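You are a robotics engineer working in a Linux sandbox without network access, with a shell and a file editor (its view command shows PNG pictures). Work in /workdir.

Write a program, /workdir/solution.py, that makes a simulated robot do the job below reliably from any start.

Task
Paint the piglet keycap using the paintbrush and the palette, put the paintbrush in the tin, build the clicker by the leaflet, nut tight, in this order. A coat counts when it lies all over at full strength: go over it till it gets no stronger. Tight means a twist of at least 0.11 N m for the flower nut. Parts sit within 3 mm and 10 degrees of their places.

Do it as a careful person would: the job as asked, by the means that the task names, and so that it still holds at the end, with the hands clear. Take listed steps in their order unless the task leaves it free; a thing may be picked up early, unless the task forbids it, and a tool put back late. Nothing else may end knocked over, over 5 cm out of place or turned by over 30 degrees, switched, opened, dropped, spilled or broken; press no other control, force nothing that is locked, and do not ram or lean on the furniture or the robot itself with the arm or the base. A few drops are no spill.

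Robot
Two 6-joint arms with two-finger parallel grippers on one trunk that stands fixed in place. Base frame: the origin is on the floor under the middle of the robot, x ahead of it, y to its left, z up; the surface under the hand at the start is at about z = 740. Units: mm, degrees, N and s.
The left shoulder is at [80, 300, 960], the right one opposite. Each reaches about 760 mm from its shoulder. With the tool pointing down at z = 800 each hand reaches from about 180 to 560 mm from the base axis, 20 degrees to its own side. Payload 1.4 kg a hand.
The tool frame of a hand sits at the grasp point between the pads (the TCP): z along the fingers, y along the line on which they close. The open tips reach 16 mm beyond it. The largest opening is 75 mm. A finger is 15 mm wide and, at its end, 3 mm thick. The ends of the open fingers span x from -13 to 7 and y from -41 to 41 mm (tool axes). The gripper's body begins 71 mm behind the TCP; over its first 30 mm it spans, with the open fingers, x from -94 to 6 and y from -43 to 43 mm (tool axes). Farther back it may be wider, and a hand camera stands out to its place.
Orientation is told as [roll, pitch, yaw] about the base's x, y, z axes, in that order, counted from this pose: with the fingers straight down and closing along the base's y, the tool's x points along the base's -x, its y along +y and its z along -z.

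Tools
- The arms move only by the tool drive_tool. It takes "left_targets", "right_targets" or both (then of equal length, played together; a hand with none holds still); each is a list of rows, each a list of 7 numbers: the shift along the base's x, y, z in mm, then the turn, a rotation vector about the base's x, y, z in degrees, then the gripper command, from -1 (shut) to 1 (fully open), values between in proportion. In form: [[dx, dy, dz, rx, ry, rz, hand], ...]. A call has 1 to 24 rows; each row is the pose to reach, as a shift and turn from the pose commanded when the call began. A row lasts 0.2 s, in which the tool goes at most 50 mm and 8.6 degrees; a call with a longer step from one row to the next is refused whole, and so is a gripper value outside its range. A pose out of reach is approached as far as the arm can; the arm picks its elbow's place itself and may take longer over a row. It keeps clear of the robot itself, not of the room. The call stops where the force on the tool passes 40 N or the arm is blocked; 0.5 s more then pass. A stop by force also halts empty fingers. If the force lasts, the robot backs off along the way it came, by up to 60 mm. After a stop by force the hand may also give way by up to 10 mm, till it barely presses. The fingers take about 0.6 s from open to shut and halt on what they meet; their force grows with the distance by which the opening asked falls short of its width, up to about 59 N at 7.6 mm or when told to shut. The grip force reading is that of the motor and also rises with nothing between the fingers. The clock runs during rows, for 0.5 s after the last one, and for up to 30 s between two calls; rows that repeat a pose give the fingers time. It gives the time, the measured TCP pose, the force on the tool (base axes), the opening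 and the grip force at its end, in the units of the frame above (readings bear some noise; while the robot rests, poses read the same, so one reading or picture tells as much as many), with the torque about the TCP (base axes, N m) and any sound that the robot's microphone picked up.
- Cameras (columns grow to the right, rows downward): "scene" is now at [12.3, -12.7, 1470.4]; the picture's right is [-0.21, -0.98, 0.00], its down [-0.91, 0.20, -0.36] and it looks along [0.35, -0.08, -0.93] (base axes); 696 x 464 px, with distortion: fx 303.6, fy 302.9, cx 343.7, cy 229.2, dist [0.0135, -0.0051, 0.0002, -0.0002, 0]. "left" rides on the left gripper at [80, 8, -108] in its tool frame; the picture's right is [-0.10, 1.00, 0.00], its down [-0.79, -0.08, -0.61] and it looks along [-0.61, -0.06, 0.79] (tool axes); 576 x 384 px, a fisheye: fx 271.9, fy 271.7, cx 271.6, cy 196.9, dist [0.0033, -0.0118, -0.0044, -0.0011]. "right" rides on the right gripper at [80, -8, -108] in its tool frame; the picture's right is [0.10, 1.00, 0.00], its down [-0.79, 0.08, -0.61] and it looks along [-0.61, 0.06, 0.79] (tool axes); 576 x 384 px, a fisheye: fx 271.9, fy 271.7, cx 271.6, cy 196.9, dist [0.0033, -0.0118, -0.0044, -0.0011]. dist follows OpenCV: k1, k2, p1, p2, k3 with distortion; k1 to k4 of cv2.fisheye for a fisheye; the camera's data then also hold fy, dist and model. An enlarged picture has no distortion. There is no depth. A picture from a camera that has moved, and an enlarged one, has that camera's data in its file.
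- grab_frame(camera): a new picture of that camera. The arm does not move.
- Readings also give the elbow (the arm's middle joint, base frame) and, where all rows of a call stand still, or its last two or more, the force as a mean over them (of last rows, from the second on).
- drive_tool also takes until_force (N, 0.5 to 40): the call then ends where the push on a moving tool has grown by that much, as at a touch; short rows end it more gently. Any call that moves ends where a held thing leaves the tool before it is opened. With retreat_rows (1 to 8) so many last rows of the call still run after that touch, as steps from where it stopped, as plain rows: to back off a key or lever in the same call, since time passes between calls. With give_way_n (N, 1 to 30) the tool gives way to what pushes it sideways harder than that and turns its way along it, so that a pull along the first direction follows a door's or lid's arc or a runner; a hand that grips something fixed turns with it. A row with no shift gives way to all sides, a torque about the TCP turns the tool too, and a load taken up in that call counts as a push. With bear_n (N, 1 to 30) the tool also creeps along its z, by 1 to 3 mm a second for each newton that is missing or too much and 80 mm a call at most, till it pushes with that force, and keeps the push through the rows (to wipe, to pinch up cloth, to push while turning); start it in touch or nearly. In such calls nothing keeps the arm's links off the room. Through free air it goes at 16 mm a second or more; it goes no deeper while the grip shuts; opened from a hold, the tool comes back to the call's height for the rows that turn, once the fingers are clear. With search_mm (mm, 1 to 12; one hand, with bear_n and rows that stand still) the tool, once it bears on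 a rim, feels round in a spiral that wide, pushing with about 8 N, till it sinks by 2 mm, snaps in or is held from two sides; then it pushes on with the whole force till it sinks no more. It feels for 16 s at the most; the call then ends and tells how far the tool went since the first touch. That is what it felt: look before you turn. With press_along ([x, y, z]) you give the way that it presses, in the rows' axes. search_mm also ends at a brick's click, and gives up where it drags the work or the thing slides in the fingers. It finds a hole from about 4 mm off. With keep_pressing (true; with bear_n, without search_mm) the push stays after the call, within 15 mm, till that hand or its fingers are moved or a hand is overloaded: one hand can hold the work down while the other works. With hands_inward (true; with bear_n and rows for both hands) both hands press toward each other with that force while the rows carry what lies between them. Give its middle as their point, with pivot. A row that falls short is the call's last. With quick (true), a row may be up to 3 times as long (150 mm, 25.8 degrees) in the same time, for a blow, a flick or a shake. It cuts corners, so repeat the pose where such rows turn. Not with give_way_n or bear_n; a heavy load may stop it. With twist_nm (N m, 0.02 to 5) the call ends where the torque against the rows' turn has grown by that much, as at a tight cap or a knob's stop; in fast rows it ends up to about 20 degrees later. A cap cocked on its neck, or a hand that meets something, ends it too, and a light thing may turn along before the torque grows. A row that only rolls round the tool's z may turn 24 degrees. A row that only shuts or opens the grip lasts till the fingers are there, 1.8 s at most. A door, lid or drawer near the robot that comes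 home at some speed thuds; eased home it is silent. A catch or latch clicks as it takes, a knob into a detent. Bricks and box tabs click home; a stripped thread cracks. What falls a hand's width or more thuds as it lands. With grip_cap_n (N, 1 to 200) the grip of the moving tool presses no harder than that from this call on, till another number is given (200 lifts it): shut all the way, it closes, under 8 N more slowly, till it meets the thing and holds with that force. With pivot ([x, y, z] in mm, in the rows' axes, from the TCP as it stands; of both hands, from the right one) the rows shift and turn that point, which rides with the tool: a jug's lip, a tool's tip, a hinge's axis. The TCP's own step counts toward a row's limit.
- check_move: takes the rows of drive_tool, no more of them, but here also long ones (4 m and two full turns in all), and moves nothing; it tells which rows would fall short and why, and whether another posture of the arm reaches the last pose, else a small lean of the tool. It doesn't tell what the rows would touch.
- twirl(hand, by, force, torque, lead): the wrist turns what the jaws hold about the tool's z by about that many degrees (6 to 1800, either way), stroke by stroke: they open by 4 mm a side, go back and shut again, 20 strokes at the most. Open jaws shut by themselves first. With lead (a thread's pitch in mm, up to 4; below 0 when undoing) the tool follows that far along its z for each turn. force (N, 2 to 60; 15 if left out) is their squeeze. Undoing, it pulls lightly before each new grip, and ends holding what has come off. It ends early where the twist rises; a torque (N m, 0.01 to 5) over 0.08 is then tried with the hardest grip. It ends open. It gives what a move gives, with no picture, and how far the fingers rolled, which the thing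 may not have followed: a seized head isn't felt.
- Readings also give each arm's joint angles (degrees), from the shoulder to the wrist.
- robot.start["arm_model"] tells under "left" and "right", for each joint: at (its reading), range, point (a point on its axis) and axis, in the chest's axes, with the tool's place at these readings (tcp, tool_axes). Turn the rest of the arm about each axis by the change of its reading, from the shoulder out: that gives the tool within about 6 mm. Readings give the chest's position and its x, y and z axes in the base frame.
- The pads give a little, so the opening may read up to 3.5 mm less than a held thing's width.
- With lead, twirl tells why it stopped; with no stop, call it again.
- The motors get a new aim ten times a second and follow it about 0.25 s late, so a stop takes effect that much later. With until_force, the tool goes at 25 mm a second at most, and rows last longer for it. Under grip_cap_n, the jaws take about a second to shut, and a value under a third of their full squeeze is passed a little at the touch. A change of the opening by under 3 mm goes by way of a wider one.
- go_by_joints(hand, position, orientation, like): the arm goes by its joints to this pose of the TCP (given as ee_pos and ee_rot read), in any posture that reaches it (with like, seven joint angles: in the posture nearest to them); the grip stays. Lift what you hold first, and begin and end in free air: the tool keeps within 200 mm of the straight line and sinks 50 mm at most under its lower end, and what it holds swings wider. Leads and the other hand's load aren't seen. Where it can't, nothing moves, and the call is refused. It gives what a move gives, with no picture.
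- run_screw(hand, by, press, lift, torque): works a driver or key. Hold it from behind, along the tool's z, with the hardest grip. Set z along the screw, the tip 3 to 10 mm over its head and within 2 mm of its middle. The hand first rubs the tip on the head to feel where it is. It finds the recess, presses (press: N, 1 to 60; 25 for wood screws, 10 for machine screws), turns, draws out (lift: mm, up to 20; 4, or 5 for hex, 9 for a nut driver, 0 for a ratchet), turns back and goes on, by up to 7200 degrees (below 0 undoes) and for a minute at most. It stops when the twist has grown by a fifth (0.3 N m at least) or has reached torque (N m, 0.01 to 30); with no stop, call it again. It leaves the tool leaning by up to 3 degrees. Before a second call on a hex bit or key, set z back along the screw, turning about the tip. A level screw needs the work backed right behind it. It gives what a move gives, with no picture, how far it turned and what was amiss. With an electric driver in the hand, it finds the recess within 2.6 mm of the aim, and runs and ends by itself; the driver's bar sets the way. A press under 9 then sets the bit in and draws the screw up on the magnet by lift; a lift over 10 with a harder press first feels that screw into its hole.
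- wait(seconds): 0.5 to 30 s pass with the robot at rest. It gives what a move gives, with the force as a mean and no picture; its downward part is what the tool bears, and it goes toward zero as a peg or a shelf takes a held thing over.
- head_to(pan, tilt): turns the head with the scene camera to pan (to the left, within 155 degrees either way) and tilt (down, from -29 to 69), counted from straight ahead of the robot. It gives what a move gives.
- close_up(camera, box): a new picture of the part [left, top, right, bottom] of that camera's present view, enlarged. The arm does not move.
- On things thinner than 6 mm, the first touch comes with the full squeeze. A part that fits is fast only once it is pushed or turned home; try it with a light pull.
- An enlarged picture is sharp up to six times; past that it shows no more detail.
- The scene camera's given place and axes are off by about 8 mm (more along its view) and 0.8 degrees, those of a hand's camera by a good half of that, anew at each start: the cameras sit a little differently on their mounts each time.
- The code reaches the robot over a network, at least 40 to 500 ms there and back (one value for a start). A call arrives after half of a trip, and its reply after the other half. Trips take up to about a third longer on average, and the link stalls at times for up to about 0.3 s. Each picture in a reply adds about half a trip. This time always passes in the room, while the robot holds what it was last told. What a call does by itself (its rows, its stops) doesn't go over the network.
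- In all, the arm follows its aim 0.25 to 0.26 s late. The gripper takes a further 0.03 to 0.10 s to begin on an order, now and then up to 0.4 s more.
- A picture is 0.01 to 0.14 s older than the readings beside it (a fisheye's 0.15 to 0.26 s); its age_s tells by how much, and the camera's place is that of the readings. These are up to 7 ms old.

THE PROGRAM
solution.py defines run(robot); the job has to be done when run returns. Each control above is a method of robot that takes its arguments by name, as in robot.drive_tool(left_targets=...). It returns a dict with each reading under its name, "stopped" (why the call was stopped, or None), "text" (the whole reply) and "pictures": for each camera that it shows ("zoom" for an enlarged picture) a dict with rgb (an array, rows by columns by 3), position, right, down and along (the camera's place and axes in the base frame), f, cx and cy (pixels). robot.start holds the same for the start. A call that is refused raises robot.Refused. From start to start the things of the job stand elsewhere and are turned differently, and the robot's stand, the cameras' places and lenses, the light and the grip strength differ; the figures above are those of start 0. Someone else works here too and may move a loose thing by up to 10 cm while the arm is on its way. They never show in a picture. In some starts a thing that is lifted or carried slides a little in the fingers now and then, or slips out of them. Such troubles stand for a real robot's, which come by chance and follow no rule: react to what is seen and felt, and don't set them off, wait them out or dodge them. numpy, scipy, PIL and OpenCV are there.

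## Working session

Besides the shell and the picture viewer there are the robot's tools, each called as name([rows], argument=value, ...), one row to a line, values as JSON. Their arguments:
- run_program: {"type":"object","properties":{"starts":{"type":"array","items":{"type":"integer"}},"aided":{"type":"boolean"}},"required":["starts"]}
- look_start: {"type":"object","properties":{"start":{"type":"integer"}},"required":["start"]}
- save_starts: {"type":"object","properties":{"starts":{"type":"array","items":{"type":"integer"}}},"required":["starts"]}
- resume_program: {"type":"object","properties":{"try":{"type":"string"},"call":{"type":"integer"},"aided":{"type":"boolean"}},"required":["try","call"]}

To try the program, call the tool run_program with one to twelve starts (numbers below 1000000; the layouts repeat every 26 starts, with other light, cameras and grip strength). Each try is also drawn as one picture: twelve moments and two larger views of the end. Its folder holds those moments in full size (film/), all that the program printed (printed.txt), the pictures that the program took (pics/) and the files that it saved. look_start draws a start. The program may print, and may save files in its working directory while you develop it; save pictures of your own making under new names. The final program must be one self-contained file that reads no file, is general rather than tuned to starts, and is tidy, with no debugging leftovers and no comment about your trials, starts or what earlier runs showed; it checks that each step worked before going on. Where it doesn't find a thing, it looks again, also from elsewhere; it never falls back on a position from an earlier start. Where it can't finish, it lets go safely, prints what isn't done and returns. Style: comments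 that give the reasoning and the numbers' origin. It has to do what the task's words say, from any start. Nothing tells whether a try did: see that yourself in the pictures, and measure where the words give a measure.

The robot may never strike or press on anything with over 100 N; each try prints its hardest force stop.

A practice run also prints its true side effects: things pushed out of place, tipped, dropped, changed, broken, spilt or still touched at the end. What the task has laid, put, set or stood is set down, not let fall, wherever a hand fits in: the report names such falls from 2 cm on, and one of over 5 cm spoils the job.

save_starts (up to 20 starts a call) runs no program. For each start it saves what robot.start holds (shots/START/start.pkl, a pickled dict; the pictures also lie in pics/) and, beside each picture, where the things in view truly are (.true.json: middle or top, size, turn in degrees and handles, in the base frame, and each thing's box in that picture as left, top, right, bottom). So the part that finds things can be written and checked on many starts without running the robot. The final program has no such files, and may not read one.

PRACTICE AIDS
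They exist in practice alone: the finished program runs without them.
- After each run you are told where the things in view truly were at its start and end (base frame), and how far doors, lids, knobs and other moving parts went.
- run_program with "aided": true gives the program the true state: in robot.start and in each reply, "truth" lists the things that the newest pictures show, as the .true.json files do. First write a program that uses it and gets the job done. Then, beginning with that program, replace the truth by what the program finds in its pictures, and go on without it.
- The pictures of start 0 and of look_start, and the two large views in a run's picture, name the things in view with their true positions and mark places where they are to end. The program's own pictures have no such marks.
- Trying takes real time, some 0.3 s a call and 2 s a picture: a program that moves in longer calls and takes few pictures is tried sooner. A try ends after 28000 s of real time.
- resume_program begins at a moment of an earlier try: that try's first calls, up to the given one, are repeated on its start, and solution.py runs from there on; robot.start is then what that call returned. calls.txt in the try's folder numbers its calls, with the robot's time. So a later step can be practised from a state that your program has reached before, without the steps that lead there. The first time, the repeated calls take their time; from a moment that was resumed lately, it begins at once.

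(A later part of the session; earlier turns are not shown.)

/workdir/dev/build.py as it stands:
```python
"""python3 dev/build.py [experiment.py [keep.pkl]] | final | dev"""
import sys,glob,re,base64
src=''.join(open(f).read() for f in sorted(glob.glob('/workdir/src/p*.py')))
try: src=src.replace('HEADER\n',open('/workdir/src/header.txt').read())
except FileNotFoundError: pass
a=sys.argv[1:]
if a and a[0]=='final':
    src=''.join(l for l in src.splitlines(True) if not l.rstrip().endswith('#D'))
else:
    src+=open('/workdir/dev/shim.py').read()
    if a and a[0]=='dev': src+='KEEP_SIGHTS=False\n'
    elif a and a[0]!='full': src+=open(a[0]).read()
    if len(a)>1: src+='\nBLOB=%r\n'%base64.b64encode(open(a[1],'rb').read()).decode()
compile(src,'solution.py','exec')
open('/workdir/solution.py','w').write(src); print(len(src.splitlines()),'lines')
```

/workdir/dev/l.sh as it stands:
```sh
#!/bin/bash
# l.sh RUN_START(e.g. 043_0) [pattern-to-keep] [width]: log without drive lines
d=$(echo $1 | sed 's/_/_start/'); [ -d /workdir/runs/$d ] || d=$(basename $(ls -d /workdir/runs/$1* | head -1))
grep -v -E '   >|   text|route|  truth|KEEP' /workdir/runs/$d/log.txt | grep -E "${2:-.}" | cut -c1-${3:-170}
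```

resume_program(try="059_start101", call=53, aided=true)

```text
start 101: the program ran to its end; ended at 462 s after 244 calls; force stops 0; side effects: ck piglet is still touched; ck brush is still touched; picture: runs/065_start101/film.png
truly, at the start (base frame, mm): paintbrush middle [412.0, -391.0, 762.0], turned -2.0 degrees; piglet keycap middle [360.0, -69.0, 747.0], turned -110.0 degrees; palette middle [501.0, -342.0, 745.0], turned -103.0 degrees; tin top [323.0, -372.0, 744.0], turned -81.0 degrees; clicker base middle [433.0, -163.0, 759.0], turned -161.0 degrees; clicker cover middle [516.0, 102.0, 744.0], turned -94.0 degrees; flower nut middle [371.0, 156.0, 747.0], turned 166.0 degrees; hen keycap middle [437.0, 39.0, 747.0], turned 116.0 degrees; cow keycap middle [453.0, -53.0, 747.0], turned -25.0 degrees; panda keycap middle [290.0, -63.0, 747.0], turned 159.0 degrees; fourth switch stem middle [399.0, -175.0, 774.0], slid to -0.0 (shut 0.0, open 3.0); brush rest middle [413.0, -396.0, 752.0], turned -92.0 degrees; tin middle [323.0, -372.0, 749.0], turned -81.0 degrees; third switch stem middle [435.0, -162.0, 774.0], slid to -0.0 (shut 0.0, open 3.0); second switch stem middle [471.0, -150.0, 774.0], slid to -0.0 (shut 0.0, open 3.0); first switch stem middle [507.0, -138.0, 774.0], slid to -0.0 (shut 0.0, open 3.0)
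truly, at the end (base frame, mm): paintbrush middle [308.0, -77.0, 997.0], turned -22.0 degrees; piglet keycap middle [331.0, 74.0, 885.0], turned -97.0 degrees; palette middle [501.0, -342.0, 745.0], turned -103.0 degrees; tin top [323.0, -372.0, 744.0], turned -81.0 degrees; clicker base middle [433.0, -163.0, 759.0], turned -161.0 degrees; clicker cover middle [516.0, 102.0, 744.0], turned -94.0 degrees; flower nut middle [371.0, 156.0, 747.0], turned 166.0 degrees; hen keycap middle [437.0, 39.0, 747.0], turned 116.0 degrees; cow keycap middle [453.0, -53.0, 747.0], turned -25.0 degrees; panda keycap middle [290.0, -63.0, 747.0], turned 159.0 degrees; fourth switch stem middle [399.0, -174.0, 774.0], slid to -0.0 (shut 0.0, open 3.0); third switch stem middle [434.0, -162.0, 774.0], slid to -0.0 (shut 0.0, open 3.0); second switch stem middle [470.0, -150.0, 774.0], slid to -0.0 (shut 0.0, open 3.0); first switch stem middle [506.0, -137.0, 774.0], slid to -0.0 (shut 0.0, open 3.0); leaflet middle [670.0, -84.0, 873.0], turned -88.0 degrees; tin middle [323.0, -372.0, 749.0], turned -81.0 degrees
truly, parts that move: fourth switch stem slides from 0 (shut) to 3 (open) mm: -0 at the start, -0 to -0 on the way, -0 at the end; third switch stem slides from 0 (shut) to 3 (open) mm: -0 at the start, -0 to -0 on the way, -0 at the end; second switch stem slides from 0 (shut) to 3 (open) mm: -0 at the start, -0 to -0 on the way, -0 at the end; first switch stem slides from 0 (shut) to 3 (open) mm: -0 at the start, -0 to -0 on the way, -0 at the end
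paint the piglet's first wall: the brush slipped out of the right hand
paint the piglet's first wall: the brush is not where it was
paint the piglet's second wall: the piglet slipped out of the left hand
```

```bash
cd /workdir; dev/l.sh 065_101 'STEP|INJECT|TROUBLE|candidate|relay|at grasp|brush in hand|not there|dipped' 200; dev/l.sh 065_101 'coat' | tail -2
```

```text
[0 50] STEP paint the piglet's first wall 
[8 64] at grasp left piglet [ -0.    -2.57  18.91  11.77 -11.77  89.44] [-0.89 -0.44 -0.15 -0.08 -0.11 -0.07] 
[21 86] at grasp right brush [  18.32    0.     10.04   43.55   -0.   -174.65] [ 4.9   0.96 -7.47 -0.2   0.42  0.02] 
[24 89] brush in hand [-0.  0.] 0.00 29.60 -12.85 0.69 [60.95 -0.   48.19] #6
[26 96] INJECT drop brush [ 515.   -298.71  870.52]
[29 97] brush in hand [-0.  0.] -21.80 5.40 -2.78 0.20 [60.8  -0.05 48.34] #8
[30 100] TROUBLE paint the piglet's first wall the brush slipped out of the right hand 
[31 101] STEP paint the piglet's first wall 
[34 105] candidate scene brush brush [ 504. -186.] 0.63 122 [np.float64(0.34), np.float64(0.63), np.float64(0.37), np.float64(0.57), np.float64(0.37), np.float64(0.47)] #9
[34 105] relay brush -inf 12.24 [360. -20. 740.   0.   0. -60.] ('right', Grasp(width=8.5, height=4.4, tip=0.8, x=0, yaw=180, lean=0)) 
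[37 116] not there right brush 0.00 0 [1.77 1.8  1.56 0.33 0.31 0.46] #11
[39 116] candidate right brush brush [ 506.8  -208.11] 0.84 123 [np.float64(0.6), np.float64(0.64), np.float64(0.6), np.float64(0.64), np.float64(0.64), np.float64(0.84)] #12
[39 116] TROUBLE paint the piglet's first wall the brush is not where it was 
[39 116] STEP paint the piglet's first wall 
[39 116] relay brush -inf 11.07 [360. -20. 740.   0.   0. -60.] ('right', Grasp(width=8.5, height=4.4, tip=0.8, x=0, yaw=180, lean=-15)) 
[45 127] at grasp right brush [  2.94  -0.    17.71  23.49  -0.   178.46] [ 0.89  0.01  0.14 -0.12 -0.19 -0.02] 
[48 130] brush in hand [0. 0.] 0.00 37.80 -12.93 2.27 [ 93.2   -0.   -12.94] #16
[50 134] brush in hand [0. 0.] 0.00 37.60 -14.59 2.10 [ 93.2   -0.   -12.94] #17
[61 150] at grasp right brush [  14.44    0.     17.34   43.55   -0.   -174.65] [ 0.31  0.14 -0.71  0.19 -0.    0.16] 
[64 153] brush in hand [-0.4  -0.01] -0.40 27.80 -14.25 2.16 [65.61 -0.   50.42] #21
[67 158] brush in hand [-0.  0.] 0.00 28.00 -12.99 1.80 [65.51 -0.01 50.5 ] #23
[71 167] dipped at [-29.78  -0.64   7.74] 
[74 171] brush in hand [ 0.04 -0.42] 0.00 30.20 -12.94 7.49 [65.77 -0.01 50.03] #24
[79 181] brush in hand [0.14 0.58] 0.20 30.00 -12.74 8.04 [65.58 -0.01 50.79] #26
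[136 277] STEP paint the piglet's second wall 
[136 277] relay piglet -inf -1.48 [360. -60. 740.   0.   0. 120.] ('left', Grasp(width=29, height=7, tip=2, x=0, yaw=90, lean=-15)) 
[152 309] at grasp left piglet [  2.57  -0.    18.91  23.49  -0.   178.46] [-0.06  0.61 -0.64 -0.04 -0.09 -0.12] 
[156 315] INJECT drop piglet [319.88 226.17 846.73]
[160 321] brush in hand [ 0.04 -0.41] 0.00 30.20 -12.97 6.74 [65.86 -0.02 50.3 ] #60
[162 325] dipped at [-30.05   1.9    7.5 ] 
[165 329] brush in hand [-0.01  0.08] 0.00 30.00 -13.03 7.49 [65.81 -0.02 50.39] #61
[166 332] TROUBLE paint the piglet's second wall the piglet slipped out of the left hand 
[167 334] STEP paint the piglet's second wall 
[171 342] candidate scene piglet panda [288. -64.] 0.81 188 0.98 #62
[172 342] candidate scene piglet cow [450. -52.] 0.85 172 0.93 #63
[173 342] candidate scene piglet piglet [306. 224.] 0.89 171 0.94 #64
[180 353] at grasp left piglet [  2.57  -0.    18.91  23.49  -0.   178.46] [-0.9   0.02 -0.99 -0.21 -0.27 -0.11] 
[186 361] brush in hand [-0.15 -0.42] -0.20 30.00 -12.95 7.47 [65.89  0.03 49.81] #70
[188 366] dipped at [-31.52   2.96   7.25] 
[191 370] brush in hand [0.19 0.09] 0.20 30.20 -12.91 7.46 [66.01  0.03 50.  ] #71
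[196 379] brush in hand [-0.01  0.08] 0.00 30.00 -14.37 8.89 [65.96  0.03 50.1 ] #73
[239 454] coat [160 159 159 152] [207 200 175 154] 1 
[243 460] coat [161 160 159 154] [207 201 174 154] 2 
```

```bash
cd /workdir; sed -n '80,200p' src/p1_geometry.py; cat src/p3*
```

```text
def shift_between(start, end):
    """The shift and turn in the base's axes, as drive_tool takes them."""
    return np.r_[end[:3, 3] - start[:3, 3], to_six(end @ inv(start))[3:]]


def yaw_of(pose):
    return np.degrees(np.arctan2(pose[1, 0], pose[0, 0]))


def norm(vectors):
    return np.linalg.norm(vectors, axis=-1)


def unit(vectors):
    return vectors / (norm(vectors)[..., None] + 1e-12)


# ---------------------------------------------------------------------------------------------
# Arm kinematics. The lengths are those of robot.start["arm_model"]. The joints are counted as
# swing, shoulder, elbow, wrist pitch, wrist tilt and roll, alike for both arms.
# ---------------------------------------------------------------------------------------------

DOWN = np.diag([-1.0, 1.0, -1.0, 1.0])      # the tool with its fingers straight down
SHOULDER_OUT, UPPER_ARM, FOREARM, ELBOW_BEND, WRIST_DROP = 20.0, 264.0, 252.24, 13.76, 74.3
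WRIST_TO_TCP = at(44.0, 0.0, 166.0)


def arm_root(side):
    return at(60.0, 300.0 * SIDE[side], 960.0)


def arm_frames(side, q):
    """The frames of the elbow, the wrist's pitch joint and the tool."""
    elbow = arm_root(side) @ rz(q[0]) @ at(SHOULDER_OUT, 0, 0) @ ry(q[1]) @ up(UPPER_ARM)
    wrist = elbow @ ry(q[2] - ELBOW_BEND) @ up(FOREARM) @ ry(q[3] + ELBOW_BEND - 180)
    return elbow, wrist, wrist @ up(-WRIST_DROP) @ rx(q[4]) @ rz(q[5]) @ DOWN @ WRIST_TO_TCP


def forward(side, q):
    return arm_frames(side, q)[2]


def inverse(side, tool):
    """The joint angles with the elbow up; out of reach, the arm is stretched."""
    wrist = inv(arm_root(side)) @ tool @ inv(WRIST_TO_TCP) @ DOWN
    swing = np.degrees(np.arctan2(wrist[1, 3], wrist[0, 3]))
    m = rz(-swing) @ wrist
    pitch = np.arctan2(m[0, 2], m[2, 2])
    out = m[0, 3] - SHOULDER_OUT + WRIST_DROP * np.sin(pitch)
    high = m[2, 3] + WRIST_DROP * np.cos(pitch)
    cosine = (out ** 2 + high ** 2 - UPPER_ARM ** 2 - FOREARM ** 2) / (2 * UPPER_ARM * FOREARM)
    cosine = min(1.0, max(-1.0, cosine))
    bend = np.arccos(cosine)
    shoulder = np.degrees(np.arctan2(out, high)
                          - np.arctan2(FOREARM * np.sin(bend), UPPER_ARM + FOREARM * cosine))
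    elbow = np.degrees(bend) + ELBOW_BEND
    return np.array([swing, shoulder, elbow, np.degrees(pitch) + 180 - shoulder - elbow,
                     np.degrees(np.arcsin(-m[1, 2])), np.degrees(np.arctan2(m[1, 0], m[1, 1]))])


def joint_room(q):
    """Degrees left to the nearest joint limit; an elbow under 30 is too nearly straight."""
    return min(q[2] - 30, 175 - q[2], 88 - abs(q[3]), 88 - abs(q[4]), 118 - abs(q[5]))


# ---------------------------------------------------------------------------------------------
# Pictures: search by colour, then fit the outline to a fraction of a pixel
# ---------------------------------------------------------------------------------------------

TABLE_RGB = np.array([85.0, 122.0, 160.0], np.float32)

# Hues as (ln red/green, ln blue/green), counted from the table's, in the scene camera. The hand
# cameras show all hues a third stronger.
HUES = {"table": (0, 0), "white": (0.21, -0.17), "pink": (0.55, -0.03), "rose": (0.9, -0.01),
        "red": (1.4, -0.08), "green": (-0.07, -0.27), "yellow": (0.4, -1.0), "wood": (0.5, -0.52)}
HAND_SATURATION = 1.33


class View:
    """One picture, balanced so that the table has the same colour in every light.

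    `usual` is the table's colour in that camera's first picture, for pictures without table.
    """

    def __init__(self, data, saturation=1.0, usual=None):
        self.f, self.fy = data["f"], data.get("fy", data["f"])
        self.middle = np.array([data["cx"], data["cy"]]) - 0.5      # pixel centres are at .5
        self.model, self.dist = data.get("model"), data.get("dist")
        left, _, right = np.linalg.svd(np.array([data["right"], data["down"], data["along"]]).T)
        self.given = at(*data["position"])
        self.given[:3, :3] = left @ right
        rgb = np.asarray(data["rgb"], np.float32)
        few = rgb[::4, ::4].reshape(-1, 3)
        # The table is the bluest large area in any picture of the work.
        blueness = np.log((few[:, 2] + 15) / (few[:, 0] + 15)) - (few[:, 1] > 1.05 * few[:, 2])
        table = few[np.abs(blueness - np.percentile(blueness, 95, method="nearest")) < 0.08]
        self.table = np.maximum(np.median(table, axis=0), 20)
        if usual is not None:
            change = np.log(self.table / usual)
            if np.ptp(change) > 0.2 or abs(change.mean()) > 0.45:
                self.table = usual
        self.rgb = rgb * (TABLE_RGB / self.table)
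        self.saturation = saturation
        self.size = np.array(rgb.shape[1::-1])

    def project(self, points):
        """Pixels of points given in the camera's frame."""
        flat, k = points[..., :2], self.dist
        if self.model == "fisheye":
            off = norm(flat) + 1e-9
            angle = np.arctan2(off, points[..., 2])
            held = np.minimum(angle, 1.5) ** 2
            flat = flat * (angle * np.polyval([*k[::-1], 1], held) / off)[..., None]
        else:
            flat = flat / np.maximum(points[..., 2:], 1.0)
            if self.model:
                held = np.minimum(norm(flat) ** 2, 2.5)[..., None]
                flat = flat * (1 + held * (k[0] + held * k[1]))
        return flat * (self.f, self.fy) + self.middle

    def shows(self, pixels, margin=3):
        return ((pixels > margin) & (pixels < self.size - 1 - margin)).all(-1)

    def sample(self, pixels):
        return cv2.remap(self.rgb, pixels.astype(np.float32), None, cv2.INTER_LINEAR)

    def plan(self, pose, half, step):
        """The xy plane of `pose` (camera's frame) seen square on: rows along x, columns y."""
        x, y = np.meshgrid(*(np.arange(-h, h + 1e-6, step) for h in half), indexing="ij")
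        points = np.stack([x, y, 0 * x], -1)
        return self.sample(self.project(apply(pose, points))), points

    def colours(self, rgb):
        """Each pixel's nearest hue; what is too dark to tell (the robot, holes) has no name."""
        log = (np.log(rgb + 4) - np.log(TABLE_RGB + 4)) / self.saturation
        red, blue = log[..., 0] - log[..., 1], log[..., 2] - log[..., 1]
        nearest = np.argmin([np.hypot(red - r, blue - b) for r, b in HUES.values()], 0)
        names = np.array(list(HUES))[nearest]
        return np.where(rgb.max(-1) < np.where(names == "white", 75, 45), "", names)


def search(view, camera, kind, middle, half, count, lift=0.0):
    """Places on the table, best first, that have the thing's colours with table all round.

    The table round it tells a thing from its drawing on the leaflet. Hidden pixels count
    neither way.
    """
    step, band = (3.0, 15.0) if kind.size[0] * kind.size[1] > 9000 else (2.0, 10.0)
    height = lift + min(0.7 * kind.size[2], 16)
    rgb, points = view.plan(inv(camera) @ at(*middle, TABLE_Z + height), half, step)
    names = view.colours(rgb)
    table = (names == "table").astype(np.float32)
    maps = [np.isin(names, colours) - table for *_, colours in kind.patches]
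    reach = int((norm(kind.size[:2]) / 2 + band) / step) + 1
    grid = np.stack(np.meshgrid(*[np.arange(-reach, reach + 1) * step] * 2, indexing="ij"), -1)
    best, best_yaw = np.full(names.shape, -1.0), np.zeros(names.shape)
    for yaw in kind.yaws:
        local, score = grid @ rz(yaw)[:2, :2], 0
        for (length, width, x, _), colour_map in zip(kind.patches, maps):
            outside = (np.abs(local - (x, 0)) - (length / 2, width / 2)).max(-1)
            inner, outer = outside < 0, (outside > step) & (outside < band + step)
            if not kind.size[2]:
                outer &= local[..., 0] < x + length / 2     # the leaflet goes on behind its foot
            weights = (0.6 * inner / inner.sum() - 0.4 * outer / outer.sum()) / len(maps)
            score += cv2.filter2D(colour_map, -1, weights.astype(np.float32),
                                  borderType=cv2.BORDER_CONSTANT)
        best_yaw[score > best] = yaw
        best = np.maximum(best, score)
    for _ in range(count):
        peak = np.unravel_index(best.argmax(), best.shape)
        if best[peak] < 0.35:
            return
        yield up(lift) @ on_table(*(middle + points[peak][:2]), best_yaw[peak])
        best[norm(points - points[peak]) < max(25, 0.4 * kind.size.max())] = -1


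class Fit:
    """A thing's pose in the camera's frame, found by laying its outline on the picture's edges.

    `spread` is how far the true pose may lie from the guess (six numbers, the thing's axes).
    `screens` are convex solids in the camera's frame that may hide a part of the thing.
    `share` is the part of the visible outline that was found, `seen` the part that is visible.
    """

    def __init__(self, view, shape, guess, spread, reach=4.0, screens=()):
        self.view, self.shape, self.pose = view, shape, guess
        self.share, self.seen, self.count = 0.0, 0.0, 0
        self.covariance = np.diag(np.square(spread))
        scale = view.f / norm(apply(guess, shape.sections[:, 0])).min()         # pixels a mm
        last = max(2.5, 0.6 * scale)
        reaches = [max(last, reach * scale)]
        while reaches[-1] > last:
            reaches.append(max(last, 0.62 * reaches[-1]))
        prior = np.diag(1 / np.square(spread))
        for round_, pixels in enumerate(reaches + [last]):
            if round_ % 3 == 0 or round_ == len(reaches):
                hidden = self.hidden_layers(screens, scale)
            points, normals, edges, visible = self.find_edges(pixels, hidden)
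            if len(points) < 8:
                return
            for _ in range(3):
                miss, slope = self.misses(points, normals, edges)
                typical = max(0.4, 1.5 * np.median(np.abs(miss)), (pixels - last) / 4)
                # Neighbouring pieces err alike, so all of them count as some 30 measurements.
                weight = min(1, 30 / len(points)) / (typical ** 2 + miss ** 2)
                information = slope.T @ (slope * weight[:, None]) + prior
                pull = slope.T @ (weight * miss) + prior @ gap(guess, self.pose)
                self.pose = self.pose @ to_pose(-np.linalg.solve(information, pull))
        self.count = int((np.abs(miss) < 0.35 * last).sum())
        self.share, self.seen = self.count / visible, visible / len(shape.layers)
        self.covariance = np.linalg.inv(information)
        self.debug = points, edges, miss  #D

    def hidden_layers(self, screens, scale):
        """For each pixel, the highest layer that covers it."""
        layers = np.zeros(self.view.size[::-1], np.uint8)
        solids = [(apply(self.pose, points), layer) for points, layer in self.shape.solids if layer]
        solids += [(points, 99) for points in screens]
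        for points, layer in sorted(solids, key=lambda solid: solid[1]):
            hull = cv2.convexHull(np.clip(self.view.project(points), -9000, 9000).astype(np.int32))
            cv2.fillConvexPoly(layers, hull, layer)
            cv2.polylines(layers, [hull], True, layer, int(4 + scale * (3 if layer == 99 else 1)))
        return layers

    def find_edges(self, reach, hidden):
        """For each visible piece, the strongest step of its contrast across the outline."""
        view, shape = self.view, self.shape
        sight = shape.sections.mean(1) - inv(self.pose)[:3, 3]
        outward = np.cross(sight, shape.directions)
        outermost = np.einsum("nkc,nc->nk", shape.sections, outward).argmax(1)
        points = shape.sections[np.arange(len(sight)), outermost]
        pixels = view.project(apply(self.pose, points))
        along = unit(view.project(apply(self.pose, points + 0.05 * shape.directions)) - pixels)
        column, row = np.clip(pixels, 0, view.size - 1).astype(int).T
        visible = view.shows(pixels) & (hidden[row, column] <= shape.layers)
        if visible.sum() < 8:
            return (), (), (), 0
        points, pixels, along = points[visible], pixels[visible], along[visible]
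        normals = np.c_[-along[:, 1], along[:, 0]]
        step = max(0.5, reach / 24)
        offsets = np.arange(-int(reach / step) - 6, int(reach / step) + 7) * step
        across = pixels[:, None] + offsets[:, None] * normals[:, None]
        rgb = sum(view.sample(across + k * 2 * step * along[:, None]) for k in (-1, 0, 1)) / 3
        profile = np.einsum("nkc,nmc->nkm", rgb, shape.contrasts[visible]).min(2)
        drop = -gaussian_filter1d(profile, 2.0, axis=1, order=1, mode="nearest")
        drop[~view.shows(across, 2)] = 0
        peak = (drop * np.exp(-0.5 * (offsets / reach) ** 2))[:, 6:-6].argmax(1) + 6
        before, top, after = (drop[np.arange(len(peak)), peak + k] for k in (-1, 0, 1))
        found = (top > 1.0) & (top >= before) & (top >= after)
        offset = offsets[peak] + step * (before - after) / np.minimum(
            2 * (before - 2 * top + after), -1e-6)
        edges = pixels + offset[:, None] * normals
        return points[found], normals[found], edges[found], visible.sum()

    def misses(self, points, normals, edges):
        """Pixels by which each piece misses its edge, and how that changes with the pose."""
        def miss_of(moved):
            return ((self.view.project(apply(self.pose, moved)) - edges) * normals).sum(1)

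        miss = miss_of(points)
        slope = np.stack([miss_of(points + 0.01 * axis) - miss for axis in np.eye(3)], 1) / 0.01
        return miss, np.c_[slope, np.radians(np.cross(points, slope))]


def read_face(view, pose):
    """The animal on the cap at `pose` (camera's frame), the face's turn and how well it matches."""
    def details(picture):
        fine, coarse = (cv2.GaussianBlur(picture, (0, 0), blur) for blur in (3, 16))
        return (fine - coarse).ravel()

    rgb, points = view.plan(pose @ up(CAP_HEIGHT + 0.6), (12, 12), 0.25)
    # A mark is darker than what lies round it, and no wider than 9 mm; a shadow is wider.
    ground = cv2.morphologyEx(cv2.GaussianBlur(rgb[..., 1], (0, 0), 2), cv2.MORPH_CLOSE,
                              cv2.getStructuringElement(cv2.MORPH_ELLIPSE, (37, 37)))
    ink, matches = details(np.maximum(1 - rgb[..., 1] / (ground + 1), 0)), []
    for animal, angle in itertools.product(CAPS, (0, 90, 180, 270)):
        drawing = np.zeros(ground.shape, np.float32)
        for x, y, a, b, slant, _, strength in face_marks(animal):
            local = apply(inv(rz(angle) @ at(x, y, 0) @ rz(slant)), points)
            drawing[norm(local[..., :2] / (a, b)) < 1] = strength
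        matches.append((np.nan_to_num(np.corrcoef(ink, details(drawing))[0, 1]), animal, angle))
    match, animal, angle = max(matches)
    return animal, angle, match


def ferrule_ends(view, pose):
    """Where the grey ferrule of the brush near `pose` meets the red handle and the wet tuft.

    Each is a point in the camera's frame, or None if it does not show. The brush's outline
    alone tells too little of its place lengthwise.
    """
    line = pose @ at(*FERRULE[0]) @ ry(2.5)
    rgb, points = view.plan(line, (44, 2), 0.2)
    rise = gaussian_filter1d(np.median(rgb @ HANDLE, 1), 4, order=1, mode="nearest")
    x = points[:, 0, 0]
    handle = (-rise * (np.abs(x) < 22)).argmax()
    tuft = (rise * (np.abs(x - x[handle] - 33) < 7)).argmax()
    ferrule_ends.debug = x[handle], x[tuft], rise[handle], rise[tuft]  #D
    # These edges rise by 6 to 14 a sample; a dry tuft's rises by 2 at most.
    return [apply(line, (x[end], 0, 0)) if abs(rise[end]) > 3.5 else None for end in (handle, tuft)]


def identify(view, name, kinds, guesses, spread, screens):
    """Fit a place that `search` found in each way that the thing may lie; the name and best fit.

    Caps are told apart by their faces, so the name may be that of another cap.
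    """
    reach = 8 if kinds[name].is_long else 5
    if name in CAPS:
        body = max((Fit(view, BLANK_CAP, guesses[0] @ rz(angle), spread, reach, screens)
                    for angle in (0, -20, 20)), key=lambda fit: fit.share)
        animal, angle, match = read_face(view, body.pose)
        fit = Fit(view, kinds[animal].shape, body.pose @ rz(angle), spread, 1.5, screens)
        fit.match = match  #D
        if match < 0.6:
            fit.share = 0.0
        return animal, fit
    fits = [Fit(view, kinds[name].shape, guess, spread, reach, screens) for guess in guesses]
    identify.shares = [round(fit.share, 2) for fit in fits]  #D
    return name, max(fits, key=lambda fit: fit.share)
```

```bash
cd /workdir; python3 dev/build.py final; awk 'length>100' solution.py | wc -l; grep -n -i "#D\|self.log\|debug\|truth\|open(\|pickle\|traceback\|\bstart [0-9]\|trial\|run [0-9]" solution.py; python3 -m pyflakes solution.py 2>&1 | head; grep -n "#D" src/p3* src/p1* | cut -c1-160
```

```text
2327 lines
0
python3.13: No module named pyflakes
src/p3_vision.py:148:        self.debug = points, edges, miss  #D
src/p3_vision.py:234:    ferrule_ends.debug = x[handle], x[tuft], rise[handle], rise[tuft]  #D
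src/p3_vision.py:250:        fit.match = match  #D
src/p3_vision.py:255:    identify.shares = [round(fit.share, 2) for fit in fits]  #D
```

```bash
cd /workdir; cp solution.py dev/final_v1.py; rm -rf src_bak_0500; cp -r src src_bak_0500
```

```text
(no output)
```

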